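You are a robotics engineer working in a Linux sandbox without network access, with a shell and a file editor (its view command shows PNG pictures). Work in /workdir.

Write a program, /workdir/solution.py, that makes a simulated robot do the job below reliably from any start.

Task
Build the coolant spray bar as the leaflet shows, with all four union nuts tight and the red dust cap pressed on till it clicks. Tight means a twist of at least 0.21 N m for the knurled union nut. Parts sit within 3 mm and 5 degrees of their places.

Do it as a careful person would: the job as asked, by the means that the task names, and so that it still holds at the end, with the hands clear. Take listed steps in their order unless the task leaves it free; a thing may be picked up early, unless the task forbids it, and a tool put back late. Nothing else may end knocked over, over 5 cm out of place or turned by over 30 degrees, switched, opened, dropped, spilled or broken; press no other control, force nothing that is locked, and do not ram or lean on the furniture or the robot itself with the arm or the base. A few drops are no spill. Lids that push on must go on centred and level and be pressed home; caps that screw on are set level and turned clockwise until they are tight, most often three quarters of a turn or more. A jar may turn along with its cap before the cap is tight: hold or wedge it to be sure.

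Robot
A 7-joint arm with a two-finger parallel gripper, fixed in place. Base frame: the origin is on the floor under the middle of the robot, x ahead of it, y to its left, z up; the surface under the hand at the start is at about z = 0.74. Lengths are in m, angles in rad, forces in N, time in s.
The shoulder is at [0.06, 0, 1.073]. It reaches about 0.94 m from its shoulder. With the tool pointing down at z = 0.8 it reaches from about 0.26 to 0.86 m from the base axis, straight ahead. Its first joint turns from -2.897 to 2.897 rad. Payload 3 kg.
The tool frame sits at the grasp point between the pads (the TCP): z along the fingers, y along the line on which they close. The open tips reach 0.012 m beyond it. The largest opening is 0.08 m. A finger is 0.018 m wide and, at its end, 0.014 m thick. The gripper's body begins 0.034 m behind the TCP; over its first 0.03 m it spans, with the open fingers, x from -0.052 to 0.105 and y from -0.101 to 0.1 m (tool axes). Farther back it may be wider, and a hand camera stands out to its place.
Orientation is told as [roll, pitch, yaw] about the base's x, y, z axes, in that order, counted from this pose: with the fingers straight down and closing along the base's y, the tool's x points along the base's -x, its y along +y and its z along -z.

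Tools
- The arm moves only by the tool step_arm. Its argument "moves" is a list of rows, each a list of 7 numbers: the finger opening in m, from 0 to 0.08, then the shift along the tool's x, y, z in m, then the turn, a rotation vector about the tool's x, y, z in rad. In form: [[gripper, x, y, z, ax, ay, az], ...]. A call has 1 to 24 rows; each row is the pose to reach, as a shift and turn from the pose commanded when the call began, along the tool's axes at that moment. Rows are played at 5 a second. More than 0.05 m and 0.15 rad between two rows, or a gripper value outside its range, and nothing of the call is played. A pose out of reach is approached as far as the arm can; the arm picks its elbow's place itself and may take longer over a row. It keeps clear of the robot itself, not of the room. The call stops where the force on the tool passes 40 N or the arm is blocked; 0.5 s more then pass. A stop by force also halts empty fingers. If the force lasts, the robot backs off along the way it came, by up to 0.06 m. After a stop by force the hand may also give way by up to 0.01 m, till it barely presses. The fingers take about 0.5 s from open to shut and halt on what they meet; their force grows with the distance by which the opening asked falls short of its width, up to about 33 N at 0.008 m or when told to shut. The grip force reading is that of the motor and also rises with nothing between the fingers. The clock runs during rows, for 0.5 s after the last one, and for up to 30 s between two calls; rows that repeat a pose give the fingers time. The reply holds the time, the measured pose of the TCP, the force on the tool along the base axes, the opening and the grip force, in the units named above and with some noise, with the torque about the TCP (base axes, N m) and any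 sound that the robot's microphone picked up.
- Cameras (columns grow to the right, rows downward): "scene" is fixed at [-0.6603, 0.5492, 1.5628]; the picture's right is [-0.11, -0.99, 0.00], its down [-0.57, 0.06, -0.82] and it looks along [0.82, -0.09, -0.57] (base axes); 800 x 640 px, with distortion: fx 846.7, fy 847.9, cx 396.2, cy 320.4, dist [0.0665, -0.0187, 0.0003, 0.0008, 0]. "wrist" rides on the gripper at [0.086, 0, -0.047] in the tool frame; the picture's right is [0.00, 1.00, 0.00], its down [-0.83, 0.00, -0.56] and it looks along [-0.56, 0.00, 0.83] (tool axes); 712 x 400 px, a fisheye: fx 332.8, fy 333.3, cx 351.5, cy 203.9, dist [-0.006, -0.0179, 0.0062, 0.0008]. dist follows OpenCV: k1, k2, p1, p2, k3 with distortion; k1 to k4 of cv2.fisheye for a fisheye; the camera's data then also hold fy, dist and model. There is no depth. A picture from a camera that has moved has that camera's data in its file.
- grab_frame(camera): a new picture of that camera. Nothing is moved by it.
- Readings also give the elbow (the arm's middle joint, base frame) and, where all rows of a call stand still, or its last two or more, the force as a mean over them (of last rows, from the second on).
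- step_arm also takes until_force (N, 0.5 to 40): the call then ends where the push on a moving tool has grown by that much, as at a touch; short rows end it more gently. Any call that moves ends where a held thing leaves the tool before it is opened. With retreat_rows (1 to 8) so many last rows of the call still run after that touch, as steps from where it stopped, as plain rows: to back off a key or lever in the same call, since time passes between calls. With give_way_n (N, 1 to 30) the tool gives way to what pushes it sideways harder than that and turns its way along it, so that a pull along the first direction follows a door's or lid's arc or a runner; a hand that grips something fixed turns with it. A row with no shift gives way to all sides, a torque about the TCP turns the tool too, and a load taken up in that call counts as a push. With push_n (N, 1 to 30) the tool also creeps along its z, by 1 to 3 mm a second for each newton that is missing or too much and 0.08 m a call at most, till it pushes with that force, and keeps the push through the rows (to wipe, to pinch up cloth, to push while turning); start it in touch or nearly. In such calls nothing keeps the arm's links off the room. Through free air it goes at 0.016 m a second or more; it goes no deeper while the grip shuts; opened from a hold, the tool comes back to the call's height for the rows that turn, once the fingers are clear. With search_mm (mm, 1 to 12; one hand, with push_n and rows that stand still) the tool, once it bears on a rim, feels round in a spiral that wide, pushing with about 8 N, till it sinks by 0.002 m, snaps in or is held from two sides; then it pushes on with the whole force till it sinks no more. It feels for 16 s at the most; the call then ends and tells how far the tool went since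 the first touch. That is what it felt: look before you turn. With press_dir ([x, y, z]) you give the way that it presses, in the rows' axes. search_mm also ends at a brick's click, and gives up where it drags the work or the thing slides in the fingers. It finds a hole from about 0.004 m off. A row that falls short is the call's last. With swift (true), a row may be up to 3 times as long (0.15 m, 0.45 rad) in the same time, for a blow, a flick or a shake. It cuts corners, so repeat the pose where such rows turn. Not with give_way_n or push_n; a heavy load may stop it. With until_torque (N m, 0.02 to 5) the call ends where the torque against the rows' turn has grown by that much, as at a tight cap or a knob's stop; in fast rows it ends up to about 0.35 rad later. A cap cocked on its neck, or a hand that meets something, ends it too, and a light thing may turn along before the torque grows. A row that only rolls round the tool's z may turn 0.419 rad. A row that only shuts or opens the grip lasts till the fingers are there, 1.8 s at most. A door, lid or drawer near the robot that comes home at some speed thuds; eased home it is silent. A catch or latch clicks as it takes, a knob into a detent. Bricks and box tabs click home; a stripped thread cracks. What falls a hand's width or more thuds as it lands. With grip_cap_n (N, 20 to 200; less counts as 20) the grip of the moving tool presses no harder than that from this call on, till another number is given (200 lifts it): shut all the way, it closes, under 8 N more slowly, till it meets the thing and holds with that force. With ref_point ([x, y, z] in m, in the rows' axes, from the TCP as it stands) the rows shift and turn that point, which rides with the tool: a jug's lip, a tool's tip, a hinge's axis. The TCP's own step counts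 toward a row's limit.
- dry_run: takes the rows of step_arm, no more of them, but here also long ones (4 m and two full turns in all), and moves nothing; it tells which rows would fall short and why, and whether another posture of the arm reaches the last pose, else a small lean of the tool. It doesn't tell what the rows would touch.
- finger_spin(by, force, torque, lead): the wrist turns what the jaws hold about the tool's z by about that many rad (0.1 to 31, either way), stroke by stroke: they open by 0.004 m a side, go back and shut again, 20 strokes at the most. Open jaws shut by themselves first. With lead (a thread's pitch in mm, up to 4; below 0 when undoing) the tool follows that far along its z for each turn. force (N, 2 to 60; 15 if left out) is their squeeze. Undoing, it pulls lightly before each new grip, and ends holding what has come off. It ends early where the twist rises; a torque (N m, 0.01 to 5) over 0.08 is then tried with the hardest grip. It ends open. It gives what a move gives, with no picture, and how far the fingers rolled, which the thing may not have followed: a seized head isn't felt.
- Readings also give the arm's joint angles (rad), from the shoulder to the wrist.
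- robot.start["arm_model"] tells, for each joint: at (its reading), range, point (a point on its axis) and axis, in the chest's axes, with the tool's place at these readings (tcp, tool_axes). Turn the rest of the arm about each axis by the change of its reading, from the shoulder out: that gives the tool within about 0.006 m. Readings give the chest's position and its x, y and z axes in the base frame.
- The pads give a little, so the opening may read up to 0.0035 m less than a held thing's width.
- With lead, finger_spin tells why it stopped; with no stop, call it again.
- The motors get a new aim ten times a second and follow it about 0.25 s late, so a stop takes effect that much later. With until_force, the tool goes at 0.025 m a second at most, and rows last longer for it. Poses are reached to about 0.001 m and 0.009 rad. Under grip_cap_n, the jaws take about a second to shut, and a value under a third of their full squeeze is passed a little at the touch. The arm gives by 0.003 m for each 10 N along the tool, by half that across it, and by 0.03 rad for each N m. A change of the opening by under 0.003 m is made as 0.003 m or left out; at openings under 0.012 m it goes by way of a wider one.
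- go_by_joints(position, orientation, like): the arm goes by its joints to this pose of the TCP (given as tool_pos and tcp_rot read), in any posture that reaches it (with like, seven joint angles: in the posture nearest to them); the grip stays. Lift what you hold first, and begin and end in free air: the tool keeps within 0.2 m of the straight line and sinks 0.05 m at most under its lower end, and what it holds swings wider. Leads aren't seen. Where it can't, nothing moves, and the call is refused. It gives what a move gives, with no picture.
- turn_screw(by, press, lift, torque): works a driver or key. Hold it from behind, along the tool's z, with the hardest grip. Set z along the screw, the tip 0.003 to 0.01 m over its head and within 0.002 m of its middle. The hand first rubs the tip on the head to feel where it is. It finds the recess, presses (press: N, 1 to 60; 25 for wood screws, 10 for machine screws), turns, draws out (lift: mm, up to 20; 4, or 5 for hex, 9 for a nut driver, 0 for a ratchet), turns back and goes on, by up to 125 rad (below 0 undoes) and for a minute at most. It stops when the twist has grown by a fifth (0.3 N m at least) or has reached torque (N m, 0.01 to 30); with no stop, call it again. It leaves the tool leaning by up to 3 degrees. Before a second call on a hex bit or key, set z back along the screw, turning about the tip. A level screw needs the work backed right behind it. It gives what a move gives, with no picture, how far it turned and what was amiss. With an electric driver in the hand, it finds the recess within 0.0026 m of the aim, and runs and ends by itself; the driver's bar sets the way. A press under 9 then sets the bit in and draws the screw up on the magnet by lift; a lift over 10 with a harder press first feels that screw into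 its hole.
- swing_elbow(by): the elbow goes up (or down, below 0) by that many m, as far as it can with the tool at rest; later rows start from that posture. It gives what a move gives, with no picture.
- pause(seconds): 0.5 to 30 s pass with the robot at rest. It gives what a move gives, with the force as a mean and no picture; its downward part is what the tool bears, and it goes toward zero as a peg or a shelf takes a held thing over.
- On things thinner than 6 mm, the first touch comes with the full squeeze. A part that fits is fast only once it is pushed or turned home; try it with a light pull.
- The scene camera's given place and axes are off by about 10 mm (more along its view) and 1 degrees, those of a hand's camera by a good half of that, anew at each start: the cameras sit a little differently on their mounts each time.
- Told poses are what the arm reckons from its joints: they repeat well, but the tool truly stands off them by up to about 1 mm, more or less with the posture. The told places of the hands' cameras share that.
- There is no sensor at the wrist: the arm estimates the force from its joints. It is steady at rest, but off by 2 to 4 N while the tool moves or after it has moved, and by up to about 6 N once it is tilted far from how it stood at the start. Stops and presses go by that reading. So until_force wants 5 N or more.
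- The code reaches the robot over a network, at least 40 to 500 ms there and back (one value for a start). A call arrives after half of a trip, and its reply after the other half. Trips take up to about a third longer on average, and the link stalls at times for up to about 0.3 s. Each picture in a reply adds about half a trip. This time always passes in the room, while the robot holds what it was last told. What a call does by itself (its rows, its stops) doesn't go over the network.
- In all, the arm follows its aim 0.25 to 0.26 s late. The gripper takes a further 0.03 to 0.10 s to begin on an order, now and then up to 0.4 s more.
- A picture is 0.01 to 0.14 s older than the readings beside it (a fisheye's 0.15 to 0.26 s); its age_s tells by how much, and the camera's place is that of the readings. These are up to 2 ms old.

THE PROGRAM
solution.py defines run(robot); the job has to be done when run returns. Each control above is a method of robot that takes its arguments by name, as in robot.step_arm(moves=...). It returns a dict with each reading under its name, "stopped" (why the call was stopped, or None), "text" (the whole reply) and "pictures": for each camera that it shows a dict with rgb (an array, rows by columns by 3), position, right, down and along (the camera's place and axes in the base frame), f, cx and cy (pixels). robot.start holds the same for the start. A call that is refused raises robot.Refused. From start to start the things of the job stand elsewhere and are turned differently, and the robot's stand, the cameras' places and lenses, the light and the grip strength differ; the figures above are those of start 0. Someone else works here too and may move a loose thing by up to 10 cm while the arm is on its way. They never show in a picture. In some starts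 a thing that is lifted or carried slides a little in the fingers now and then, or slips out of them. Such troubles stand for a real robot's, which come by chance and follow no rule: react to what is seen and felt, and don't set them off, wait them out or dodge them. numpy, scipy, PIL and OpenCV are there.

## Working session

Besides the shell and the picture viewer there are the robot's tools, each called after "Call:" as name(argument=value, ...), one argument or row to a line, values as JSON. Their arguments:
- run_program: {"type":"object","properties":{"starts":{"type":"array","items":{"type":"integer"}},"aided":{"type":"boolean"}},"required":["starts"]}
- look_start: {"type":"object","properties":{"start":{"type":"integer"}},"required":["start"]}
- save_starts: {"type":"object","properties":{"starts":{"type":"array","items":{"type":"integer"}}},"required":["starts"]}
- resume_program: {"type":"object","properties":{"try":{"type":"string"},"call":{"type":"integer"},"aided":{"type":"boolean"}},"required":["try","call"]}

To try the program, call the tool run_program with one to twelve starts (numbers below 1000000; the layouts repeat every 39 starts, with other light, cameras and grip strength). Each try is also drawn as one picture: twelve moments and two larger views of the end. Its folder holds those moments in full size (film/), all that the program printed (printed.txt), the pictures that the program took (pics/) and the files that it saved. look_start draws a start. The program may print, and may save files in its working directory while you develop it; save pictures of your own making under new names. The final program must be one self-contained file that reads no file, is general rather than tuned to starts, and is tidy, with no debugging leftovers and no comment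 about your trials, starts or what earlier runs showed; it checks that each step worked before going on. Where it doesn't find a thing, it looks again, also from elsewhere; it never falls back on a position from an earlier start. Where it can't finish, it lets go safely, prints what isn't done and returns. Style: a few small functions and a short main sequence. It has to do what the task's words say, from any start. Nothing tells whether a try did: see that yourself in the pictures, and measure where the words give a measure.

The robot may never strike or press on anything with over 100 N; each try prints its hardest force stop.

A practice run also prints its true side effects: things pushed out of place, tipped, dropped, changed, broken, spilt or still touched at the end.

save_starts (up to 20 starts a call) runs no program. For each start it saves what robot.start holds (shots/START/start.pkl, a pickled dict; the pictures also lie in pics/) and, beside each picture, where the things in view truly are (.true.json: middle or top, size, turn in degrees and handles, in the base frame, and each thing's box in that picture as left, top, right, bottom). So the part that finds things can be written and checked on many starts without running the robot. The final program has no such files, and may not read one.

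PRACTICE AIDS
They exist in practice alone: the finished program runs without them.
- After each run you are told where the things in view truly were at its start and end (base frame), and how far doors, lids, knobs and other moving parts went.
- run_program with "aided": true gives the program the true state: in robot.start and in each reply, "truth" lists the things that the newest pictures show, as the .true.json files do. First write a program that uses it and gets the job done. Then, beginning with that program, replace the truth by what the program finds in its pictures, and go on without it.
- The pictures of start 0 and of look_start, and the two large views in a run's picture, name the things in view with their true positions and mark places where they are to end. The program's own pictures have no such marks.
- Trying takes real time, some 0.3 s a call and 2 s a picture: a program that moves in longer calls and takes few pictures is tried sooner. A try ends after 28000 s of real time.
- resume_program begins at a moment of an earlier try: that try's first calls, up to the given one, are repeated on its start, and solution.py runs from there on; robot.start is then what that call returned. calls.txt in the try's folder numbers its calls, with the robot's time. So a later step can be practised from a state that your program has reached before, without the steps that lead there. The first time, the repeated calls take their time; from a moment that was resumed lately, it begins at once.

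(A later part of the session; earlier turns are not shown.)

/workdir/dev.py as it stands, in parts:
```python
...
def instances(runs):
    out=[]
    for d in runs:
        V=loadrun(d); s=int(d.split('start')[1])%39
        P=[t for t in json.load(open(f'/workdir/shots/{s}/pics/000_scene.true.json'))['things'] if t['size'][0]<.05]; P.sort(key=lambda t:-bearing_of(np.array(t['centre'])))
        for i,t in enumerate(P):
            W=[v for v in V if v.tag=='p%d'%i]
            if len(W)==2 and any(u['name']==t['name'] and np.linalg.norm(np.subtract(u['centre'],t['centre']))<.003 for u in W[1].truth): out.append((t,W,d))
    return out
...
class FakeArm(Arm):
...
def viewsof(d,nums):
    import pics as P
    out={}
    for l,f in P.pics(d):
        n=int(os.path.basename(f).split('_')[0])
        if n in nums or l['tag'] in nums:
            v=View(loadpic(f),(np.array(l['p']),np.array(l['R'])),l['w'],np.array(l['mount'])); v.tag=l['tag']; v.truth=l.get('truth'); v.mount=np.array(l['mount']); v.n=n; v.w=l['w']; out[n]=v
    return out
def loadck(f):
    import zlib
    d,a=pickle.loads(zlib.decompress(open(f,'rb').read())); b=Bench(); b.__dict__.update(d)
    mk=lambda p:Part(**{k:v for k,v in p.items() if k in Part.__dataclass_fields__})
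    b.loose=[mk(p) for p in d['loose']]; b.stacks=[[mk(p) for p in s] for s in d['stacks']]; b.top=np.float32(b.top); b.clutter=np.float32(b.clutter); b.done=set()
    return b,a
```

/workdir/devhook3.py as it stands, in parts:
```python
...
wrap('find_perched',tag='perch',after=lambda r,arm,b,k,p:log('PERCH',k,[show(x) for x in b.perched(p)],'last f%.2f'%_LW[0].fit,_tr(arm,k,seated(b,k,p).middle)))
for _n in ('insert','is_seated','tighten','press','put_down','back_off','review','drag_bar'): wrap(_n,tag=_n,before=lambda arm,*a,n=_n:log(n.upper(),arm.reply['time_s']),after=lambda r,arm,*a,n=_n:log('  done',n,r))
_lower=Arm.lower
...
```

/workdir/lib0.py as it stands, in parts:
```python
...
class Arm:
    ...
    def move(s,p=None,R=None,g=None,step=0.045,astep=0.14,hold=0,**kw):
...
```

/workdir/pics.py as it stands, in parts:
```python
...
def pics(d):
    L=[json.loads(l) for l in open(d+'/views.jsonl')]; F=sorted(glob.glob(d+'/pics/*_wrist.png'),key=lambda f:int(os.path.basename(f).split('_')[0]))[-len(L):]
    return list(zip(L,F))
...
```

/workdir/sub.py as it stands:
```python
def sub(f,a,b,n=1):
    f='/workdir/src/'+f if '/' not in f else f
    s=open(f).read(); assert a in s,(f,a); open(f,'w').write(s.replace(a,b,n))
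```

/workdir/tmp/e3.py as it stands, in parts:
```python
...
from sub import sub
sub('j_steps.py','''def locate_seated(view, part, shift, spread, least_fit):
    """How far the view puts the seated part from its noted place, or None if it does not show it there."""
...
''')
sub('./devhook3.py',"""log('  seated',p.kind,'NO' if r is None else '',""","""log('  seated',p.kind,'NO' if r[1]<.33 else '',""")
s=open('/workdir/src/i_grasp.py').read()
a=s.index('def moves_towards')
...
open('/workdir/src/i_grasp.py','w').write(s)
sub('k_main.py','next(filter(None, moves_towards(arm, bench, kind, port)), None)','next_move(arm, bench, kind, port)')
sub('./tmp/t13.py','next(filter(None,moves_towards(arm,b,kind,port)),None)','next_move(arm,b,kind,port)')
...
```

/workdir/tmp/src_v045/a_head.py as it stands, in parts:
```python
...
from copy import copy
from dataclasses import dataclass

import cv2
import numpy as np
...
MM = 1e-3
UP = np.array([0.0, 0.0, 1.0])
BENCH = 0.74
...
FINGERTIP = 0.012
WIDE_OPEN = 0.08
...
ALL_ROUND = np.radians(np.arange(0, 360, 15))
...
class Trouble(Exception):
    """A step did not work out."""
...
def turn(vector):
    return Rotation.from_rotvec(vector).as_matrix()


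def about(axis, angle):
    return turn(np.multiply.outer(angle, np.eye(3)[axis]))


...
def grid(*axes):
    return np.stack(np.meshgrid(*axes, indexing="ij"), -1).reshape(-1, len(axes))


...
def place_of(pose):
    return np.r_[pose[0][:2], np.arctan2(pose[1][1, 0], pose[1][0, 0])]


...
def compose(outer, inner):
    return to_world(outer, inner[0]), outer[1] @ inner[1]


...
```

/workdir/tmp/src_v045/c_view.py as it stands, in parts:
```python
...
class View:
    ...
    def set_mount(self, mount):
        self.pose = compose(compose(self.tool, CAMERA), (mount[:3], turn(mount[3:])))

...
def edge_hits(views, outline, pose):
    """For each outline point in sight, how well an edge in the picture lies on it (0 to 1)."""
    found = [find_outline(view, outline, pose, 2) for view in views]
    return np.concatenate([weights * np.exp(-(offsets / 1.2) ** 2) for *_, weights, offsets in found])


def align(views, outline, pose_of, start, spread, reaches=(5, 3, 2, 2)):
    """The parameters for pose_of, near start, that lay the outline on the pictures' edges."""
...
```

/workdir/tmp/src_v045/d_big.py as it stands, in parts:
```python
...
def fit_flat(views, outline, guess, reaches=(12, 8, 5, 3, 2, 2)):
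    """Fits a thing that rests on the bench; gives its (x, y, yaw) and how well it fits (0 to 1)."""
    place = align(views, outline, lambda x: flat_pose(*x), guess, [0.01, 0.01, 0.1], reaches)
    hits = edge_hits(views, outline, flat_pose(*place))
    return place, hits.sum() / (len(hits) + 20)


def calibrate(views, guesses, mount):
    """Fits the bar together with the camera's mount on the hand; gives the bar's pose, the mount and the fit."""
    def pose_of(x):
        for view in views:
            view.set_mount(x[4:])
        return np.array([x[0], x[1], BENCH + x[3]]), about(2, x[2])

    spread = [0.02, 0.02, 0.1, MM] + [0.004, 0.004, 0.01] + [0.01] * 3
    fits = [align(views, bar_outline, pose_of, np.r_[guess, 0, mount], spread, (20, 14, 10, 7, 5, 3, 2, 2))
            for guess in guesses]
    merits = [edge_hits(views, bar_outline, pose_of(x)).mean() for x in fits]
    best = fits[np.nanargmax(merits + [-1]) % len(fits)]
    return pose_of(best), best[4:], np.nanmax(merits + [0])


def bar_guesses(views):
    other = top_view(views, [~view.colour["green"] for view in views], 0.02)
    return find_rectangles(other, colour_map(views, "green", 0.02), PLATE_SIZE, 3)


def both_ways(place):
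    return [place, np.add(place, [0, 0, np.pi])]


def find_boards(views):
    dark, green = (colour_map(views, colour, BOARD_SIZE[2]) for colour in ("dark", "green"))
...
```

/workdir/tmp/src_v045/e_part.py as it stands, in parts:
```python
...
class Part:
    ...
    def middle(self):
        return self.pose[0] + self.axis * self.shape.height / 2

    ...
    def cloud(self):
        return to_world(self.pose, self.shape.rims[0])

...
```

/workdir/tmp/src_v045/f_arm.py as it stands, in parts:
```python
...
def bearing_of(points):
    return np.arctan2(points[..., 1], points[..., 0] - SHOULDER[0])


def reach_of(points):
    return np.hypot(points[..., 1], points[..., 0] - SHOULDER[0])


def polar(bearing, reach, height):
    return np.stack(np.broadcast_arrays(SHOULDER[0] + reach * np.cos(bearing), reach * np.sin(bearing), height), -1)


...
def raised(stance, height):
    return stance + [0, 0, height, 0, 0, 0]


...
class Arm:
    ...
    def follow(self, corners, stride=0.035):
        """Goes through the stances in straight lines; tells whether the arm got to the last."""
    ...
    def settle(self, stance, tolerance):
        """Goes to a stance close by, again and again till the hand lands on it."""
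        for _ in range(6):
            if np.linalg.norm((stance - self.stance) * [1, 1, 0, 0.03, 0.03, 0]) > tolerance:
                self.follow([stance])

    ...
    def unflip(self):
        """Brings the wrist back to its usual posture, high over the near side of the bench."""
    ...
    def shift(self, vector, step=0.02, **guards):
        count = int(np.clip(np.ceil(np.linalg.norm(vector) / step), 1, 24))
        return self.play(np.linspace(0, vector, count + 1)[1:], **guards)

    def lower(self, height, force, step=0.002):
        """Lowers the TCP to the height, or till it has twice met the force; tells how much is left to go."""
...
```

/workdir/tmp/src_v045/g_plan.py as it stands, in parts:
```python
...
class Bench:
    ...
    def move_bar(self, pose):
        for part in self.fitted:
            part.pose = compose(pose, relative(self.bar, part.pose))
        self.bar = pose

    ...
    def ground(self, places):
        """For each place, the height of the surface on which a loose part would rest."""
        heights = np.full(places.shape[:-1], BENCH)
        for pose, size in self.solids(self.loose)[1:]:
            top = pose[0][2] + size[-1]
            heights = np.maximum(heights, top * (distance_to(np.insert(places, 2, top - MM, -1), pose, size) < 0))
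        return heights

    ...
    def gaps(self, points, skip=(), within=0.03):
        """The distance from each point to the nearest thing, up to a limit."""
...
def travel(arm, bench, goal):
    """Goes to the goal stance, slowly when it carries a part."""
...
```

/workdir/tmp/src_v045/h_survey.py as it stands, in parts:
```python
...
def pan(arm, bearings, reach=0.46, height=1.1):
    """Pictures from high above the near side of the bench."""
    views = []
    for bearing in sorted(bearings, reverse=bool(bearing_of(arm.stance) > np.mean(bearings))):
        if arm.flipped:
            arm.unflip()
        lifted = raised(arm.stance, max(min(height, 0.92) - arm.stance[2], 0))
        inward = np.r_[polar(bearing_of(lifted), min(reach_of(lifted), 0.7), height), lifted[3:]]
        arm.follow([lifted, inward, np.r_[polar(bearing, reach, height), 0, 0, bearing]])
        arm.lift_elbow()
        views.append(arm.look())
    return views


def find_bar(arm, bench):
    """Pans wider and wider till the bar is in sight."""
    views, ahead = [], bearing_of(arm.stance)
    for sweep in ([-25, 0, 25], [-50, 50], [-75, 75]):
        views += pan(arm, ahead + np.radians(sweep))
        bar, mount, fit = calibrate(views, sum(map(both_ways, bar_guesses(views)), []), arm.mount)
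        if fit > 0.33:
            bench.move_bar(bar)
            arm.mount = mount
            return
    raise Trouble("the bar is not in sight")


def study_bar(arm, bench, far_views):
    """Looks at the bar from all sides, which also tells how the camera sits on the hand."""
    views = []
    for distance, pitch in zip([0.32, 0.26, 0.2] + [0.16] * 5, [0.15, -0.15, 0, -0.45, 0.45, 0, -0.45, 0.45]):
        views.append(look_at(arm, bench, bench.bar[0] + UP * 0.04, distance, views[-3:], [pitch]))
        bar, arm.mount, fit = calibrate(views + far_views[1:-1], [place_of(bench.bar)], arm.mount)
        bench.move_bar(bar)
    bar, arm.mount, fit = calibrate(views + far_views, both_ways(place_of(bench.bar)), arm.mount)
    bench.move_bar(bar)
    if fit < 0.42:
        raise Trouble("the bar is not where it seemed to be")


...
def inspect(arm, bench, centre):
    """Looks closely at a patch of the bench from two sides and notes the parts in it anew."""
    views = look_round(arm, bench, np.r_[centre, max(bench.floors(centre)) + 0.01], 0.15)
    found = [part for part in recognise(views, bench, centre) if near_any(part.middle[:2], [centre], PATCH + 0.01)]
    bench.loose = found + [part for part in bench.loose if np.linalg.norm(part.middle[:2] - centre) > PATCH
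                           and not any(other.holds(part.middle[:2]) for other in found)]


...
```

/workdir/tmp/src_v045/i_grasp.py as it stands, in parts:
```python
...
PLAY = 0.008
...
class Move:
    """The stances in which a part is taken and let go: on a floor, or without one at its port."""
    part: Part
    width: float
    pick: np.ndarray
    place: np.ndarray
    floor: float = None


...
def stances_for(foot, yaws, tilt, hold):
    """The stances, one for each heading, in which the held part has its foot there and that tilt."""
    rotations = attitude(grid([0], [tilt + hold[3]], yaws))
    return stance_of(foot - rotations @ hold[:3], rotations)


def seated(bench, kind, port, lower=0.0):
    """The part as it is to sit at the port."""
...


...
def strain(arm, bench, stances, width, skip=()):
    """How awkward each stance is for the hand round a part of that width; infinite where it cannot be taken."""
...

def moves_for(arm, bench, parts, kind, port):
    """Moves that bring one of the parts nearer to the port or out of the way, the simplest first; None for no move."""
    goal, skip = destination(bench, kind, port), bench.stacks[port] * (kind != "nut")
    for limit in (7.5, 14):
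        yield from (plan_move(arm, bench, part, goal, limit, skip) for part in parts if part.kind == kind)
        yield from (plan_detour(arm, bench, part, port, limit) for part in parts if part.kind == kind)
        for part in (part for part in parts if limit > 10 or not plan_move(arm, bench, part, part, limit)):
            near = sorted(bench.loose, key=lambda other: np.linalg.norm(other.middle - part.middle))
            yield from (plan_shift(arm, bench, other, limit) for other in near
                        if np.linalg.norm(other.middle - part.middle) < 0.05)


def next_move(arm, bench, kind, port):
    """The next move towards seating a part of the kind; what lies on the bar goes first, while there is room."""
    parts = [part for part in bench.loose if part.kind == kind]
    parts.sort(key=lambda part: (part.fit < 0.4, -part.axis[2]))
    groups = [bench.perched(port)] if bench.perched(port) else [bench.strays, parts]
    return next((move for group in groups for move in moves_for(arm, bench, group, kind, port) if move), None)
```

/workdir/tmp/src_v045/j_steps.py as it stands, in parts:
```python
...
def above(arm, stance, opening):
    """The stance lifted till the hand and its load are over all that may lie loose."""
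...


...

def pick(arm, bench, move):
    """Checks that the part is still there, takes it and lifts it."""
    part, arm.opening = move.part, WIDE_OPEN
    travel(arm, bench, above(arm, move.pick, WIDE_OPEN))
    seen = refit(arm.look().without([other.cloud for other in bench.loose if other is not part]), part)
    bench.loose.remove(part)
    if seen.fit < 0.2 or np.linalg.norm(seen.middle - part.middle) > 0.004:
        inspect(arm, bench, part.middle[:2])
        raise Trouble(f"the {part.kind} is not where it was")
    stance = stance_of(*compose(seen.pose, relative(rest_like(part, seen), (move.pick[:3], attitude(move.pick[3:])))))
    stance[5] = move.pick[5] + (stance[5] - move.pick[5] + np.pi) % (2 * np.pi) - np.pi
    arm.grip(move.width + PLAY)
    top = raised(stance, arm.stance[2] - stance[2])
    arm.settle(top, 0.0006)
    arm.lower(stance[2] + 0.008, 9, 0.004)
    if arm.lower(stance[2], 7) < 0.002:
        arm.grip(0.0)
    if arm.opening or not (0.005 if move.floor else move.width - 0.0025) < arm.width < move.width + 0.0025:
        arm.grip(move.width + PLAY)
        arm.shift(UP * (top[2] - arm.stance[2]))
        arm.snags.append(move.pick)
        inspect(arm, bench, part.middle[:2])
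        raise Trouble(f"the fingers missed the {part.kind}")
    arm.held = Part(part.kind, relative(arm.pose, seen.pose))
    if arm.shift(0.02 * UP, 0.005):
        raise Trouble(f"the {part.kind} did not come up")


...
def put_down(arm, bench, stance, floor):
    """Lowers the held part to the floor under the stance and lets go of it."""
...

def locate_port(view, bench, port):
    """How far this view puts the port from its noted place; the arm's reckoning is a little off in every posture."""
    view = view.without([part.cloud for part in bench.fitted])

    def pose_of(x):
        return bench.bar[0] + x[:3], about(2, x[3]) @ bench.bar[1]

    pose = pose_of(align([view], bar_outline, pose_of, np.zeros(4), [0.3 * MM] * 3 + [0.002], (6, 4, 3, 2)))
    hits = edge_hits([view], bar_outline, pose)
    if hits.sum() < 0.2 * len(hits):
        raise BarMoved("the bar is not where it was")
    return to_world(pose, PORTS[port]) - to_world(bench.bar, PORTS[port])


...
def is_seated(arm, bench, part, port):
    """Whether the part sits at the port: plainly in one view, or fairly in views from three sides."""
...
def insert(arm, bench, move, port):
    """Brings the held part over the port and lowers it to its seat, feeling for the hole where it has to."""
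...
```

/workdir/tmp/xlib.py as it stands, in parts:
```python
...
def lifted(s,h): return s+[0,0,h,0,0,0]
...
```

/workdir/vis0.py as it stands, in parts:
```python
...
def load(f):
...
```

View /workdir/tmp/c.png

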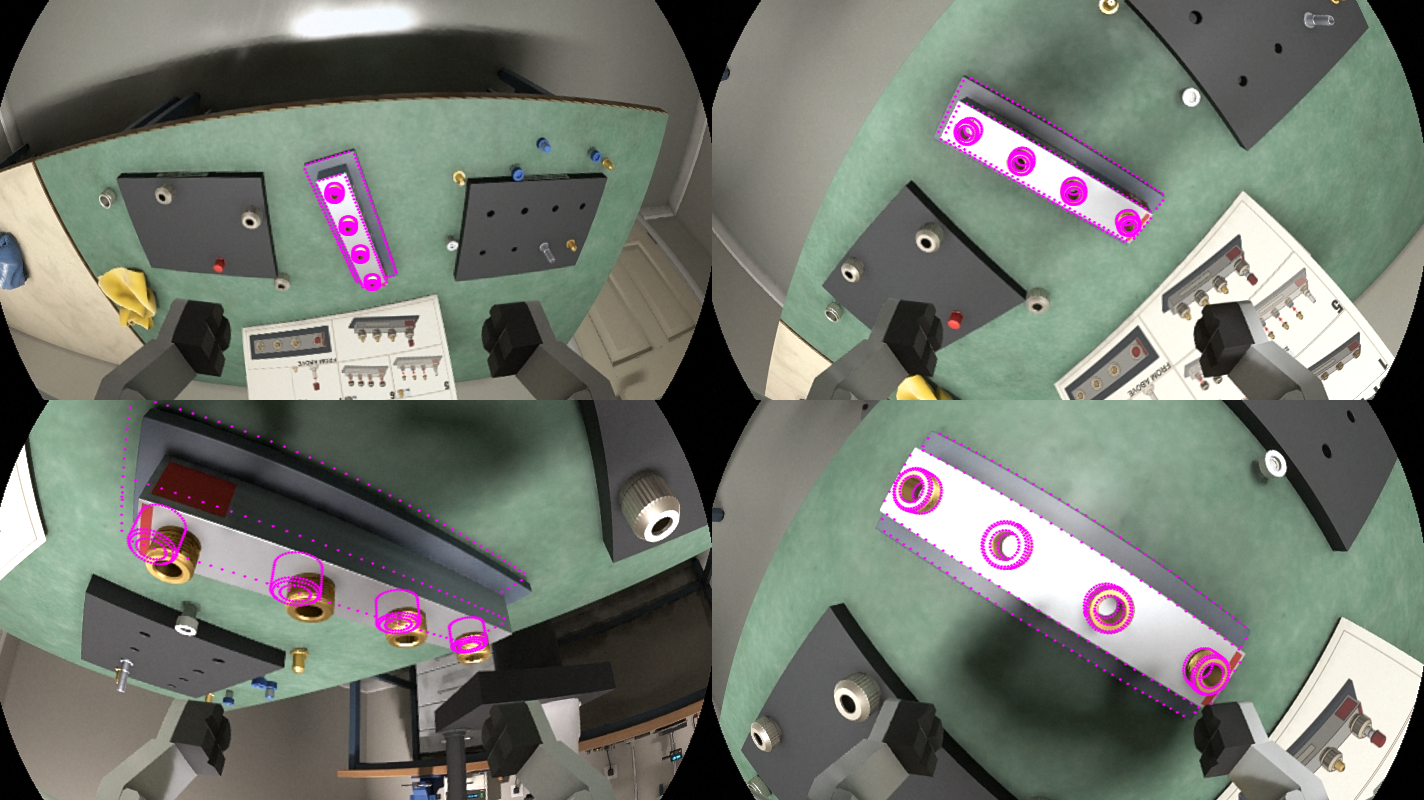

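```bash
cd /workdir; cat > tmp/t27.py <<'E'
import sys; sys.path.insert(0,'/workdir')
from dev import *
V=viewsof('runs/045_start16',[3,7,11,15,18,22,26,29,33,37,42,46,52,56,61,65])
F=[V[n] for n in (3,7,11)]; P=[V[n] for n in (15,18,22,26,29)]; C=[V[n] for n in (33,37,42,46,52,56,61,65)]
for v in V.values(): v.set_mount(np.zeros(6))
G=bar_guesses(F); print(G)
for g in both_ways(G[0]):
    for v in V.values(): v.set_mount(np.zeros(6))
    pl,f=fit_flat(F,bar_outline,g,(20,14,10,7,5,3,2,2)); print('flat',pl,f)
    bar,m,fit=calibrate(F,[g],np.zeros(6)); print(place_of(bar),m*1e3,fit)
    bar,m,fit=calibrate(F,[pl],np.zeros(6)); print(place_of(bar),m*1e3,fit)
E
python3 tmp/t27.py; for d in runs/0{14,15,23,42,45}_*; do echo -n "$d:$(grep -c '"cal"' $d/views.jsonl) "; done
```

```text
[[np.float64(0.5720000000000001), np.float64(0.43999999999999995), np.float64(0.9948376736367679)], [np.float64(0.6040000000000001), np.float64(0.488), np.float64(0.9948376736367679)], [np.float64(0.7), np.float64(0.20399999999999996), np.float64(2.251474735072685)]]
flat [0.5747 0.4412 1.0083] 0.34491062154753566
[0.6059 0.4609 1.0114] [  1.9119  13.6727  -0.5794 -32.9212 -12.0972  -0.124 ] 0.47745076111760737
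[0.606  0.4608 1.0115] [  1.9227  13.484   -0.6663 -33.4691 -12.4035  -0.0961] 0.4775113797849665
flat [0.5779 0.4448 4.1613] 0.4309847784154747
[ 0.5814  0.4481 -2.1239] [ 0.4447 12.0156  0.1118 10.7471  2.696   8.1579] 0.45789093125763164
[ 0.588   0.4481 -2.1272] [  1.2955   8.2968   4.4343   1.4197 -11.142   -1.3766] 0.6343640852151341
runs/014_start0:6 runs/014_start1:6 runs/014_start10:6 runs/014_start12:6 runs/014_start13:6 runs/014_start2:6 runs/014_start3:6 runs/014_start4:6 runs/014_start5:6 runs/014_start7:6 runs/014_start8:6 runs/014_start9:6 runs/015_start0:8 runs/015_start13:8 runs/015_start14:8 runs/015_start20:8 runs/015_start23:8 runs/015_start5:8 runs/015_start8:8 runs/015_start9:8 runs/023_start13:24 runs/023_start15:8 runs/023_start2:8 runs/023_start27:8 runs/023_start5:8 runs/023_start9:16 runs/042_start0:8 runs/042_start10:8 runs/042_start11:8 runs/042_start13:48 runs/042_start14:8 runs/042_start15:8 runs/042_start16:8 runs/042_start25:8 runs/042_start3:8 runs/042_start4:8 runs/042_start5:8 runs/042_start8:8 runs/045_start0:8 runs/045_start11:8 runs/045_start13:24 runs/045_start14:8 runs/045_start16:32 runs/045_start17:8 runs/045_start18:8 runs/045_start20:8 runs/045_start26:8 runs/045_start3:8 runs/045_start33:8 runs/045_start36:8 
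```

```bash
cd /workdir; grep -h "^ *[0-9]* bar \[" runs/04[25]*/log.txt | cut -c1-100; grep -h "study_bar\|berth" runs/0{23,42,45}*/log.txt | cut -c1-170
```

```text
  122 bar [0.4379 0.4481 1.4375] [  3.9   1.7   5.1 -12.   10.7   1.9]
  127 bar [0.6059 0.3529 2.3177] [ 2.7 -0.5  3.9 -0.2  6.2  3.7]
  110 bar [0.5917 0.4525 0.3119] [-2.4  1.7  6.4 -1.  -0.9 -3. ]
  110 bar [0.5632 0.5772 0.5354] [-3.3 -4.8  3.2  9.5 12.6  3. ]
 1277 bar [0.5631 0.5772 0.535 ] [-3.5 -4.1  2.2 10.4 13.3  3.2]
 1386 bar [0.563  0.5773 0.5357] [-3.5 -4.7  3.   9.8 13.4  2.8]
 1501 bar [0.5631 0.5771 0.5349] [-3.3 -4.4  2.4 10.  12.1  3.4]
 1614 bar [0.5632 0.5771 0.5347] [-3.3 -4.2  2.2 10.2 12.8  3.8]
 1713 bar [0.5631 0.5772 0.536 ] [-3.4 -4.4  2.9 10.5 12.8  2.8]
  127 bar [ 0.6233  0.4285 -0.8239] [ 1.7 -4.4 -4.6 -5.2  0.7  2.8]
  117 bar [ 0.4694  0.3775 -1.405 ] [0.  1.6 1.1 4.7 2.9 1. ]
  114 bar [ 0.5847  0.4469 -2.1213] [-1.6  3.7  4.5 -2.9 -3.8 -3.4]
  117 bar [ 0.6028  0.4418 -1.8551] [ 3.1 -3.2 -5.7  0.6  1.9 -4.2]
  104 bar [ 0.5628  0.4935 -2.04  ] [ 2.5  0.  -4.1  8.9  5.8 -1.5]
  118 bar [0.3564 0.4627 0.429 ] [ 1.1  6.2  2.2  1.7 -2.6 -1.5]
  116 bar [ 0.5817  0.4551 -3.0867] [ -1.2   1.9 -11.5  -2.4  -6.7   5.4]
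  119 bar [0.5889 0.4522 0.6682] [ 3.3 -0.4  9.2  0.7  9.1 -3.8]
   91 bar [0.4379 0.4481 1.4385] [  4.    1.8   4.9 -12.2  10.5   1.1]
   90 bar [0.5918 0.4525 0.3129] [-2.4  1.8  6.1 -1.1 -1.6 -3.8]
   98 bar [0.5631 0.5773 0.5355] [-3.5 -5.1  3.4  8.4 13.2  3.5]
  359 bar [0.5508 0.5368 0.1719] [-3.6 -4.7  2.8  9.7 13.1  4. ]
  452 bar [0.5481 0.5346 0.1323] [-3.4 -4.6  2.7 10.  13.   4. ]
   97 bar [ 0.6233  0.4285 -0.8241] [ 1.9 -4.2 -4.6 -5.4 -0.1  3.1]
  345 bar [ 0.5846  0.4471 -2.1211] [-1.5  4.   3.7 -3.5 -4.1 -4.4]
  100 bar [ 0.4629  0.363  -1.3235] [ -0.2  -2.2 -13.3   5.8   2.8  -2.9]
  106 bar [0.5117 0.4433 0.8759] [ -4.7  -0.8 -12.8   2.4   5.5   0.7]
   95 bar [ 0.5933  0.3485 -2.2423] [ 4.6 -1.7  5.4 10.2 -8.3 -2.3]
   85 bar [0.4996 0.5176 0.8801] [-4.7  4.3  3.3 13.5  8.  -5.2]
   93 bar [ 0.5627  0.4935 -2.0403] [ 2.6  0.5 -4.4 10.1  5.  -1.8]
   99 bar [ 0.4487  0.4328 -2.5586] [ -5.1  -1.5  -0.  -13.3   8.8  -6.4]
   99 bar [ 0.5422  0.4143 -0.9771] [  3.3   1.2 -12.3  -6.2  -7.1   1.6]
  374 berth [0.5632 0.5772 0.5359] [0.5474 0.5362 0.117 ] [0.6608 0.7067 0.7491 0.7931]
  468 berth [0.5632 0.5772 0.5359] [0.5474 0.5362 0.117 ] [0.6608 0.7067 0.7491 0.7931]
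  261 berth [0.6028 0.504  0.6737] [0.5706 0.4741 0.2548] [0.6206 0.6757 0.7251 0.7753]
 1161 berth [0.5632 0.5772 0.5354] [0.5343 0.5441 0.1165] [0.6593 0.7042 0.7458 0.7892]
 1279 berth [0.5632 0.5772 0.5354] [0.5343 0.5441 0.1165] [0.6593 0.7042 0.7458 0.7892]
 1391 berth [0.5632 0.5772 0.5354] [0.5343 0.5441 0.1165] [0.6593 0.7042 0.7458 0.7892]
 1503 berth [0.5632 0.5772 0.5354] [0.5343 0.5441 0.1165] [0.6593 0.7042 0.7458 0.7892]
 1618 berth [0.5632 0.5772 0.5354] [0.5343 0.5441 0.1165] [0.6593 0.7042 0.7458 0.7892]
 1720 berth [0.5632 0.5772 0.5354] [0.5343 0.5441 0.1165] [0.6593 0.7042 0.7458 0.7892]
  265 berth [0.5631 0.5773 0.5355] [0.5473 0.5362 0.1167] [0.6607 0.7066 0.749  0.793 ]
  362 berth [0.5631 0.5773 0.5355] [0.5473 0.5362 0.1167] [0.6607 0.7066 0.749  0.793 ]
   99   ! study_bar Trouble('the bar is not where it seemed to be')
  172   ! study_bar Trouble('the bar is not where it seemed to be')
  265   ! study_bar Trouble('the bar is not where it seemed to be')
```

```bash
cd /workdir; cat > tmp/t28.py <<'E'
import sys; sys.path.insert(0,'/workdir')
from dev import *
import dev, pics as PP
def cal2(views, guesses, mounts):
    def pose_of(x):
        for view in views:
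            view.set_mount(x[4:])
        return np.array([x[0], x[1], BENCH + x[3]]), about(2, x[2])
    spread = np.array([0.02, 0.02, 0.1, MM] + [0.004, 0.004, 0.01] + [0.01] * 3)
    fits=[]
    for guess in guesses:
        for mount in mounts:
            x=align(views, bar_outline, pose_of, np.r_[guess, 0, mount], spread*([1]*3+[1e-3]*7), (20, 14, 10, 7))
            fits.append(align(views, bar_outline, pose_of, x, spread, (14, 10, 7, 5, 3, 2, 2)))
    merits = [edge_hits(views, bar_outline, pose_of(x)).mean() for x in fits]
    best = fits[np.nanargmax(merits + [-1]) % len(fits)]
    return pose_of(best), best[4:], np.nanmax(merits + [0])
Z=np.zeros(6)
def A(F,P,C):
    bar,m,f0=calibrate(F,sum(map(both_ways,bar_guesses(F)),[]),Z)
    for i in range(8): bar,m,fit=calibrate(C[:i+1]+P[1:-1],[place_of(bar)],m)
    return (f0,)+calibrate(C+P,both_ways(place_of(bar)),m)
def B(F,P,C):
    bar,m,f0=cal2(F,sum(map(both_ways,bar_guesses(F)),[]),[Z])
    for i in range(8): bar,m,fit=cal2(C[:i+1]+P[1:-1],both_ways(place_of(bar)),[m,Z])
    return (f0,)+cal2(C+P,both_ways(place_of(bar)),[m])
def Cc(F,P,C):
    bar,m,f0=cal2(F,sum(map(both_ways,bar_guesses(F)),[]),[Z])
    for i in range(8): bar,m,fit=cal2(C[:i+1]+P[1:-1],both_ways(place_of(bar)),[m])
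    return (f0,)+cal2(C+P,both_ways(place_of(bar)),[m])
CAM0=dev.CAMERA; rng=np.random.default_rng(int(sys.argv[1]))
for d in sys.argv[3:]:
    L=PP.pics(d); num=lambda f:int(os.path.basename(f).split('_')[0])
    tags=[l['tag'] for l,f in L]; k=tags.index('cal'); V=viewsof(d,[num(f) for l,f in L[:k+8]]); V=list(V.values())
    F=[v for v in V if v.tag=='first']; P=[v for v in V if v.tag=='pan']; C=[v for v in V if v.tag=='cal']
    mt=np.array(L[-1][0]['mount']); s=int(d.split('start')[1])%39; T=json.load(open(f'shots/{s}/pics/000_scene.true.json'))['things'][0]
    for k in range(2):
        e=rng.normal(size=6)*[.0045,.0045,.009,.01,.01,.005]
        dev.CAMERA=compose(compose(CAM0,(mt[:3],turn(mt[3:]))),(e[:3],turn(e[3:]))); out=[]
        for name in sys.argv[2].split(','):
            for v in V: v.set_mount(Z)
            t0=time.time(); f0,bar,m,fit=globals()[name](F,P,C)
            out.append('%s f0 %.2f fit %.2f err %.1f %s %.0fs'%(name,f0,fit,np.linalg.norm(bar[0][:2]-T['centre'][:2])*1e3,'ok' if np.cos(place_of(bar)[2]-np.radians(T['yaw']))>0 else 'REV',time.time()-t0))
        print(d[-2:],(e*1e3).round(),' | '.join(out),flush=True)
    dev.CAMERA=CAM0
E
export OMP_NUM_THREADS=1 OPENBLAS_NUM_THREADS=1
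(timeout 560 python3 tmp/t28.py 1 A,Cc runs/045_start{16,0,3,11,13,14,17,18} > tmp/o1.txt 2>&1 &) ; timeout 560 python3 tmp/t28.py 2 A,Cc runs/045_start{16,20,26,33,36} runs/042_start{4,5,8} > tmp/o2.txt 2>&1; sleep 3; cat tmp/o1.txt tmp/o2.txt
```

```text
16 [  2.   4.   3. -13.   9.   2.] A f0 0.48 fit 0.39 err 7.4 ok 10s | Cc f0 0.64 fit 0.59 err 1.3 ok 19s
16 [-2.  3.  3.  3.  0.  3.] A f0 0.64 fit 0.59 err 1.3 ok 10s | Cc f0 0.64 fit 0.59 err 1.3 ok 18s
t0 [-3. -1. -4.  6.  0. -1.] A f0 0.66 fit 0.62 err 0.9 ok 8s | Cc f0 0.66 fit 0.62 err 0.9 ok 17s
t0 [-4. -1.  0. -3. 13.  5.] A f0 0.66 fit 0.62 err 0.9 ok 9s | Cc f0 0.66 fit 0.62 err 0.9 ok 17s
t3 [-12.  -9.  -2.  -4.   2.   1.] A f0 0.50 fit 0.57 err 0.9 ok 9s | Cc f0 0.50 fit 0.57 err 0.9 ok 19s
t3 [10. -5. -3. 20.  6.  3.] A f0 0.43 fit 0.57 err 0.9 ok 10s | Cc f0 0.43 fit 0.57 err 0.9 ok 20s
11 [ -2.  -7.   2.   1. -12.  -3.] A f0 0.50 fit 0.59 err 0.5 ok 9s | Cc f0 0.50 fit 0.59 err 0.5 ok 18s
11 [-0. -4. -1.  1.  0. -3.] A f0 0.50 fit 0.59 err 0.5 ok 9s | Cc f0 0.50 fit 0.59 err 0.5 ok 18s
13 [ 3.  4.  3. -8.  7. -3.] A f0 0.45 fit 0.60 err 2.3 ok 8s | Cc f0 0.56 fit 0.60 err 2.3 ok 17s
13 [  4.  -5.   8.  -0. -12.  -2.] A f0 0.45 fit 0.60 err 2.3 ok 9s | Cc f0 0.56 fit 0.60 err 2.3 ok 14s
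14 [  0.   1.  -9. -11.   2.  -2.] A f0 0.52 fit 0.58 err 0.6 ok 7s | Cc f0 0.53 fit 0.58 err 0.6 ok 18s
14 [  1.   3. -15.   3.  12.  -1.] A f0 0.45 fit 0.58 err 0.6 ok 10s | Cc f0 0.53 fit 0.58 err 0.6 ok 17s
17 [-4.  3.  2.  9. -3. -7.] A f0 0.70 fit 0.66 err 0.1 ok 9s | Cc f0 0.70 fit 0.66 err 0.1 ok 19s
17 [ -0.  -2.   7.   2. -16.  -6.] A f0 0.70 fit 0.66 err 0.1 ok 9s | Cc f0 0.70 fit 0.66 err 0.1 ok 19s
18 [ 4.  3. -6. -0.  4.  2.] A f0 0.67 fit 0.61 err 0.8 ok 9s | Cc f0 0.67 fit 0.61 err 0.8 ok 19s
18 [  4.   1.  -1.  -3.  11. -11.] A f0 0.67 fit 0.61 err 0.8 ok 9s | Cc f0 0.67 fit 0.61 err 0.8 ok 19s
16 [  1.  -2.  -4. -24.  18.   6.] A f0 0.49 fit 0.46 err 64.4 REV 10s | Cc f0 0.58 fit 0.59 err 1.3 ok 19s
16 [-1.  3.  3. -6. 10. -2.] A f0 0.64 fit 0.59 err 1.3 ok 10s | Cc f0 0.64 fit 0.59 err 1.3 ok 19s
20 [-1. -4.  4. -1.  5. -3.] A f0 0.60 fit 0.60 err 0.6 ok 8s | Cc f0 0.60 fit 0.60 err 0.6 ok 18s
20 [ 1. -4.  8.  2.  3.  2.] A f0 0.60 fit 0.60 err 0.6 ok 9s | Cc f0 0.60 fit 0.60 err 0.6 ok 18s
26 [ -5.   4.  19. -16. -17.  -8.] A f0 0.48 fit 0.56 err 0.7 ok 9s | Cc f0 0.48 fit 0.56 err 0.7 ok 19s
26 [ 4.  1. 10.  7.  2.  1.] A f0 0.48 fit 0.56 err 0.7 ok 10s | Cc f0 0.48 fit 0.56 err 0.7 ok 20s
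33 [ -1.   4. -10.  -4.   2.   9.] A f0 0.58 fit 0.62 err 0.4 ok 9s | Cc f0 0.58 fit 0.62 err 0.4 ok 18s
33 [-3. -5. -5. 10. -2.  7.] A f0 0.58 fit 0.62 err 0.4 ok 9s | Cc f0 0.58 fit 0.62 err 0.4 ok 17s
36 [ -8.   5.   9. -14.   2.   6.] A f0 0.65 fit 0.65 err 0.3 ok 8s | Cc f0 0.65 fit 0.65 err 0.3 ok 17s
36 [ 0.  4. 21.  3. -3. -4.] A f0 0.65 fit 0.65 err 0.3 ok 8s | Cc f0 0.65 fit 0.65 err 0.3 ok 13s
t4 [ 3. -1. -2. -1.  6. -5.] A f0 0.64 fit 0.62 err 0.5 ok 7s | Cc f0 0.64 fit 0.62 err 0.5 ok 18s
t4 [ -7. -11.  11.   1.  15.  -0.] A f0 0.63 fit 0.62 err 0.5 ok 9s | Cc f0 0.63 fit 0.62 err 0.5 ok 18s
t5 [ -3.   2.  -1. -13.  -9.   9.] A f0 0.48 fit 0.54 err 1.0 ok 9s | Cc f0 0.48 fit 0.54 err 1.0 ok 19s
t5 [ 2.  2. -2. -7.  9. -1.] A f0 0.48 fit 0.54 err 1.0 ok 9s | Cc f0 0.48 fit 0.54 err 1.0 ok 19s
t8 [-3. -1. -8.  2. 11. -4.] A f0 0.57 fit 0.61 err 0.2 ok 9s | Cc f0 0.56 fit 0.61 err 0.2 ok 19s
t8 [ 6. -3.  1. -8. -2.  0.] A f0 0.56 fit 0.61 err 0.2 ok 10s | Cc f0 0.57 fit 0.61 err 0.2 ok 19s
```

```bash
cd /workdir; cat > tmp/e1.py <<'E'
import sys; sys.path.insert(0,'/workdir')
from sub import sub
sub('d_big.py','''def calibrate(views, guesses, mount):
    """Fits the bar together with the camera's mount on the hand; gives the bar's pose, the mount and the fit."""
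''','''def calibrate(views, guesses, mount):
    """Fits the bar, either way round, and then the camera's mount on the hand; gives both, and the fit."""
''')
sub('d_big.py','''    spread = [0.02, 0.02, 0.1, MM] + [0.004, 0.004, 0.01] + [0.01] * 3
    fits = [align(views, bar_outline, pose_of, np.r_[guess, 0, mount], spread, (20, 14, 10, 7, 5, 3, 2, 2))
            for guess in guesses]
''','''    spread = np.array([0.02, 0.02, 0.1, MM] + [0.004, 0.004, 0.01] + [0.01] * 3)
    fits = [np.r_[x, y, yaw + half_turn, 0, mount] for x, y, yaw in guesses for half_turn in (0, np.pi)]
    for freedom, reaches in (([1] * 3 + [1e-3] * 7, (20, 14, 10, 7)), (1, (14, 10, 7, 5, 3, 2, 2))):
        fits = [align(views, bar_outline, pose_of, x, spread * freedom, reaches) for x in fits]
''')
sub('d_big.py','''def both_ways(place):
    return [place, np.add(place, [0, 0, np.pi])]


''','')
sub('h_survey.py','sum(map(both_ways, bar_guesses(views)), [])','bar_guesses(views)')
sub('h_survey.py','''        bar, arm.mount, fit = calibrate(views + far_views[1:-1], [place_of(bench.bar)], arm.mount)
        bench.move_bar(bar)
    bar, arm.mount, fit = calibrate(views + far_views, both_ways(place_of(bench.bar)), arm.mount)
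    bench.move_bar(bar)
    if fit < 0.42:
''','''        bar, arm.mount, fit = calibrate(views + far_views, [place_of(bench.bar)], arm.mount)
        bench.move_bar(bar)
    if fit < 0.42 or min(edge_hits([view], bar_outline, bar).mean() for view in views) < 0.25:
        arm.mount = np.zeros(6)
''')
sub('h_survey.py','''        lifted = raised(arm.stance, max(min(height, 0.92) - arm.stance[2], 0))
        inward = np.r_[polar(bearing_of(lifted), min(reach_of(lifted), 0.7), height), lifted[3:]]
        arm.follow([lifted, inward, np.r_[polar(bearing, reach, height), 0, 0, bearing]])
''','''        lifted = raised(arm.stance, max(0.9 - arm.stance[2], 0))
        inward = np.r_[polar(bearing_of(lifted), min(reach_of(lifted), 0.66), max(lifted[2], 0.94)), 0, 0, lifted[5]]
        goal = np.r_[polar(bearing, reach, height), 0, 0, bearing]
        any(arm.follow(corners) for corners in ([lifted, inward, goal], [inward, goal], [goal]))
''')
E
python3 tmp/e1.py; cat > tmp/t28.py <<'E'
import sys; sys.path.insert(0,'/workdir')
from dev import *
import dev, pics as PP
Z=np.zeros(6)
def A(F,P,C):
    bar,m,f0=calibrate(F,bar_guesses(F),Z)
    for i in range(8): bar,m,fit=calibrate(C[:i+1]+P,[place_of(bar)],m)
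    return f0,bar,m,fit
CAM0=dev.CAMERA; rng=np.random.default_rng(int(sys.argv[1]))
for d in sys.argv[3:]:
    L=PP.pics(d); num=lambda f:int(os.path.basename(f).split('_')[0])
    tags=[l['tag'] for l,f in L]; k=tags.index('cal'); V=viewsof(d,[num(f) for l,f in L[:k+8]]); V=list(V.values())
    F=[v for v in V if v.tag=='first']; P=[v for v in V if v.tag=='pan']; C=[v for v in V if v.tag=='cal']
    mt=np.array(L[-1][0]['mount']); s=int(d.split('start')[1])%39; T=json.load(open(f'shots/{s}/pics/000_scene.true.json'))['things'][0]
    for k in range(2):
        e=rng.normal(size=6)*[.005,.005,.01,.011,.011,.006]
        dev.CAMERA=compose(compose(CAM0,(mt[:3],turn(mt[3:]))),(e[:3],turn(e[3:]))); out=[]
        for name in sys.argv[2].split(','):
            for v in V: v.set_mount(Z)
            t0=time.time(); f0,bar,m,fit=globals()[name](F,P,C)
            out.append('%s f0 %.2f fit %.2f min %.2f err %.1f %s %.0fs'%(name,f0,fit,min(edge_hits([v],bar_outline,bar).mean() for v in C),np.linalg.norm(bar[0][:2]-T['centre'][:2])*1e3,'ok' if np.cos(place_of(bar)[2]-np.radians(T['yaw']))>0 else 'REV',time.time()-t0))
        print(d[-2:],(e*1e3).round(),' | '.join(out),flush=True)
    dev.CAMERA=CAM0
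E
export OMP_NUM_THREADS=1 OPENBLAS_NUM_THREADS=1
(timeout 560 python3 tmp/t28.py 3 A runs/045_start{16,16,0,3,11,13,14,17,18} runs/023_start{2,27} > tmp/o1.txt 2>&1 &) ; timeout 560 python3 tmp/t28.py 4 A runs/045_start{16,20,26,33,36} runs/042_start{4,5,8,10,15,25} > tmp/o2.txt 2>&1; sleep 10; cat tmp/o1.txt tmp/o2.txt | cut -d']' -f2 | sort -k5,5n | awk '{printf "%s/%s/%s/%s%s  ", $3,$5,$7,$9,$10}'
```

```text
0.48/0.40/0.11/9.7ok  0.48/0.40/0.12/8.8ok  0.48/0.54/0.43/1.0ok  0.48/0.54/0.43/1.0ok  0.48/0.56/0.55/0.7ok  0.48/0.56/0.55/0.7ok  0.50/0.57/0.54/0.9ok  0.50/0.57/0.54/0.9ok  0.52/0.58/0.57/0.6ok  0.52/0.58/0.57/0.6ok  0.64/0.58/0.35/1.4ok  0.64/0.58/0.35/1.4ok  0.49/0.59/0.59/0.5ok  0.50/0.59/0.59/0.5ok  0.63/0.59/0.41/1.3ok  0.64/0.59/0.41/1.3ok  0.64/0.59/0.41/1.3ok  0.64/0.59/0.41/1.3ok  0.44/0.60/0.50/2.3ok  0.45/0.60/0.50/2.3ok  0.45/0.60/0.56/0.3ok  0.52/0.60/0.56/0.3ok  0.57/0.60/0.55/0.6ok  0.60/0.60/0.55/0.6ok  0.56/0.61/0.57/0.2ok  0.57/0.61/0.57/0.2ok  0.67/0.61/0.41/0.8ok  0.67/0.61/0.42/0.8ok  0.58/0.62/0.59/0.4ok  0.58/0.62/0.59/0.4ok  0.63/0.62/0.59/0.6ok  0.63/0.62/0.59/0.6ok  0.63/0.62/0.61/0.5ok  0.64/0.62/0.61/0.5ok  0.66/0.62/0.47/0.9ok  0.66/0.62/0.47/0.9ok  0.61/0.63/0.57/0.7ok  0.61/0.63/0.57/0.7ok  0.63/0.63/0.60/0.2ok  0.63/0.63/0.60/0.2ok  0.65/0.65/0.62/0.3ok  0.66/0.65/0.62/0.3ok  0.70/0.66/0.59/0.1ok  0.71/0.66/0.59/0.1ok  
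```

```bash
cd /workdir; grep "min 0.1\|min 0.3" tmp/o1.txt tmp/o2.txt
```

```text
tmp/o1.txt:16 [ -1.  -3. -11.  -4.   5.  -1.] A f0 0.48 fit 0.40 min 0.12 err 8.8 ok 17s
tmp/o2.txt:16 [ -3.   1. -16.   3.   3.   9.] A f0 0.48 fit 0.40 min 0.11 err 9.7 ok 20s
tmp/o2.txt:10 [ 1.  6.  5. -0. -1. -1.] A f0 0.64 fit 0.58 min 0.35 err 1.4 ok 20s
tmp/o2.txt:10 [ 5.  4.  4.  9. -6.  3.] A f0 0.64 fit 0.58 min 0.35 err 1.4 ok 20s
```

```bash
cd /workdir; cat > tmp/e1.py <<'E'
import sys; sys.path.insert(0,'/workdir')
from sub import sub
sub('d_big.py','''    fits = [np.r_[x, y, yaw + half_turn, 0, mount] for x, y, yaw in guesses for half_turn in (0, np.pi)]
''','''    fits = [np.r_[x, y, yaw + half_turn, 0, first] for x, y, yaw in guesses for half_turn in (0, np.pi)
            for first in np.unique([mount, np.zeros(6)], axis=0)]
''')
E
python3 tmp/e1.py; export OMP_NUM_THREADS=1 OPENBLAS_NUM_THREADS=1
(timeout 560 python3 tmp/t28.py 3 A runs/045_start{16,16,16,16,13} > tmp/o1.txt 2>&1 &) ; timeout 560 python3 tmp/t28.py 4 A runs/045_start{16,16,16} runs/042_start{16,16} > tmp/o2.txt 2>&1; sleep 10; cat tmp/o1.txt tmp/o2.txt
```

```text
16 [ 10. -13.   4.  -6.  -5.  -1.] A f0 0.63 fit 0.59 min 0.41 err 1.3 ok 35s
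16 [-10.  -1.  -9.  37.   2.  -2.] A f0 0.64 fit 0.59 min 0.41 err 1.3 ok 34s
16 [ -1.  -3. -11.  -4.   5.  -1.] A f0 0.48 fit 0.59 min 0.41 err 1.3 ok 35s
16 [ 5. -1.  0. 17.  6. -3.] A f0 0.64 fit 0.59 min 0.41 err 1.3 ok 32s
16 [-1.  3. 19. -3. -3.  6.] A f0 0.64 fit 0.59 min 0.41 err 1.3 ok 29s
16 [-4. -1.  9.  6.  1.  4.] A f0 0.64 fit 0.59 min 0.41 err 1.3 ok 31s
16 [-14.   5. -10. -18.   3.   4.] A f0 0.64 fit 0.59 min 0.41 err 1.3 ok 32s
16 [-2. -5.  0. -1. 15.  4.] A f0 0.63 fit 0.60 min 0.40 err 1.3 ok 34s
13 [  1.   6.  -2. -10.   6.   3.] A f0 0.56 fit 0.60 min 0.50 err 2.3 ok 35s
13 [ -1.  -4.   2. -27.   8.   3.] A f0 0.56 fit 0.60 min 0.50 err 2.3 ok 34s
16 [ -3.  -1.  17.   7. -18.  -0.] A f0 0.64 fit 0.59 min 0.41 err 1.3 ok 36s
16 [ -3.   1. -16.   3.   3.   9.] A f0 0.48 fit 0.59 min 0.41 err 1.3 ok 35s
16 [  2.   3. -15.  25. -21.   7.] A f0 0.63 fit 0.59 min 0.41 err 1.3 ok 33s
16 [-2. -4. -7. -7.  4. -1.] A f0 0.64 fit 0.59 min 0.41 err 1.3 ok 33s
16 [  7.  -9.  -0. -10.   9. -13.] A f0 0.63 fit 0.59 min 0.41 err 1.3 ok 30s
16 [ -2.   1. -15.  11.   2.   6.] A f0 0.48 fit 0.59 min 0.41 err 1.3 ok 31s
16 [ 5. -5. -8. -2.  8.  5.] A f0 0.48 fit 0.56 min 0.38 err 1.3 ok 32s
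16 [-4. -3. -8. -6. -3. -1.] A f0 0.64 fit 0.56 min 0.38 err 1.4 ok 34s
16 [ 10.  -3.  -3.   5. -10.  -2.] A f0 0.64 fit 0.56 min 0.38 err 1.3 ok 34s
16 [  0.   4. -13.  15.  -4.   1.] A f0 0.48 fit 0.56 min 0.38 err 1.3 ok 35s
```

```bash
cd /workdir; cat > tmp/e1.py <<'E'
import sys; sys.path.insert(0,'/workdir')
from sub import sub
sub('h_survey.py','.mean() for view in views) < 0.25','.mean() for view in views) < 0.2')
sub('h_survey.py','''    views = []
    for bearing in sorted(bearings, reverse=bool(bearing_of(arm.stance) > np.mean(bearings))):
        if arm.flipped:
            arm.unflip()
        lifted = raised(arm.stance, max(0.9 - arm.stance[2], 0))
        inward = np.r_[polar(bearing_of(lifted), min(reach_of(lifted), 0.66), max(lifted[2], 0.94)), 0, 0, lifted[5]]
        goal = np.r_[polar(bearing, reach, height), 0, 0, bearing]
        any(arm.follow(corners) for corners in ([lifted, inward, goal], [inward, goal], [goal]))
''','''    if arm.stance[2] < 1:
        arm.follow([raised(arm.stance, max(0.9 - arm.stance[2], 0))])
        arm.follow([np.r_[polar(bearing_of(arm.stance), min(reach_of(arm.stance), 0.66), 0.95), 0, 0, arm.stance[5]]])
    views = []
    for bearing in sorted(bearings, reverse=bool(bearing_of(arm.stance) > np.mean(bearings))):
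        if arm.flipped:
            arm.unflip()
        way = np.linspace(bearing, bearing_of(arm.stance), 1 + int(abs(bearing - bearing_of(arm.stance))), False)
        arm.follow([np.r_[polar(step, reach, height), 0, 0, step] for step in way[::-1]])
''')
sub('i_grasp.py','''def moves_for(''','''def plan_nudge(arm, bench, part):
    """A push with the closed fingertips that brings a part which cannot be grasped nearer and into the open."""
    holds, options = grid([0], [0], [FINGERTIP], np.radians([-18, 0, 18, 32])), [(np.inf, None)]
    for way in about(2, ALL_ROUND[::2])[..., 0]:
        track = part.cloud[::4, None] * [1, 1, 0] + np.outer([0.01, 0.02, 0.03], way) + UP * (part.floor + 0.012)
        crowding = (0.012 - bench.gaps(track, [part], 0.012)).max(0)
        if crowding.max() < 0.012 and np.allclose(bench.ground(track[..., :2]), part.floor, atol=MM):
            behind = np.r_[part.middle[:2], part.floor] - way * (((part.middle - part.cloud) @ way).max() + 0.025)
            starts = np.vstack([stances_for(behind + UP * (0.002 + 0.009 * abs(np.sin(hold[3]))), ALL_ROUND, 0, hold)
                                for hold in holds])
            ends = starts + np.r_[0.04 * way, 0, 0, 0]
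            costs = strain(arm, bench, starts, -PLAY) + strain(arm, bench, ends, -PLAY, [part])
            costs += 100 * reach_of(track[:, -1].mean(0)) + 300 * crowding[-1]
            options.append((costs.min(), Move(part, 0, starts[costs.argmin()], ends[costs.argmin()], part.floor)))
    return min(options, key=lambda option: option[0])[1]


def moves_for(''')
sub('i_grasp.py','''    return next((move for group in groups for move in moves_for(arm, bench, group, kind, port) if move), None)''',
'''    moves = [moves_for(arm, bench, group, kind, port) for group in groups]
    nudges = (plan_nudge(arm, bench, part) for part in groups[-1] if part.fit > 0.4 and not part.sunk)
    return next(filter(None, chain(*moves, nudges)), None)''')
sub('i_grasp.py','''    """The stances in which a part is taken and let go: on a floor, or without one at its port."""''','''    """The stances in which a part is taken and let go: on a floor, or without one at its port. No width: a nudge."""''')
sub('a_head.py','from dataclasses import dataclass\n','from dataclasses import dataclass\nfrom itertools import chain\n')
sub('j_steps.py','''def locate_port(''','''def nudge(arm, bench, move):
    """Pushes the part along its floor with the closed fingertips, and finds it anew."""
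    arm.opening, top = 0.0, above(arm, move.pick, 0.0)
    travel(arm, bench, top)
    arm.settle(top, 0.001)
    arm.lower(move.pick[2] + 0.008, 9, 0.004)
    if arm.lower(move.pick[2], 7) < 0.002:
        arm.shift((move.place - move.pick)[:3], 0.002, until_force=8)
    arm.shift(UP * (top[2] - arm.stance[2]), 0.008)
    arm.opening = WIDE_OPEN
    arm.snags.append(move.pick)
    inspect(arm, bench, move.part.middle[:2] + (move.place - move.pick)[:2] / 2)


def locate_port(''')
sub('k_main.py','''        pick(arm, bench, move)
        if move.floor:
            put_down(arm, bench, move.place, move.floor)
            continue
        insert(arm, bench, move, port)
        bench.stacks[port].append(seated(bench, kind, port))
        if not is_seated(arm, bench, bench.stacks[port][-1], port):
            raise Trouble(f"the {kind} is not seated")
        return
''','''        if not move.width:
            nudge(arm, bench, move)
        elif move.floor:
            pick(arm, bench, move)
            put_down(arm, bench, move.place, move.floor)
        else:
            pick(arm, bench, move)
            insert(arm, bench, move, port)
            bench.stacks[port].append(seated(bench, kind, port))
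            if not is_seated(arm, bench, bench.stacks[port][-1], port):
                raise Trouble(f"the {kind} is not seated")
            return
''')
sub('./devhook3.py',"'review','drag_bar'): wrap","'review','drag_bar','nudge'): wrap")
E
python3 tmp/e1.py; cat > tmp/t26.py <<'E'
import sys; sys.path.insert(0,'/workdir')
from dev import *
b,a=loadck('runs/045_start26/ck_326.bin'); arm=FakeArm(26)
t0=time.time(); m=next_move(arm,b,'jet',3); print(time.time()-t0,m.part.middle,m.width,m.pick,m.place,m.floor, np.degrees(np.arctan2(*(m.place-m.pick)[1::-1])))
E
python3 tmp/t26.py
```

```text
5.1715686321258545 [0.2574 0.8282 0.7476] 0 [0.2707 0.8512 0.7569 0.     0.5585 4.1888] [0.2507 0.8165 0.7569 0.     0.5585 4.1888] 0.74 -120.00000000000007
```

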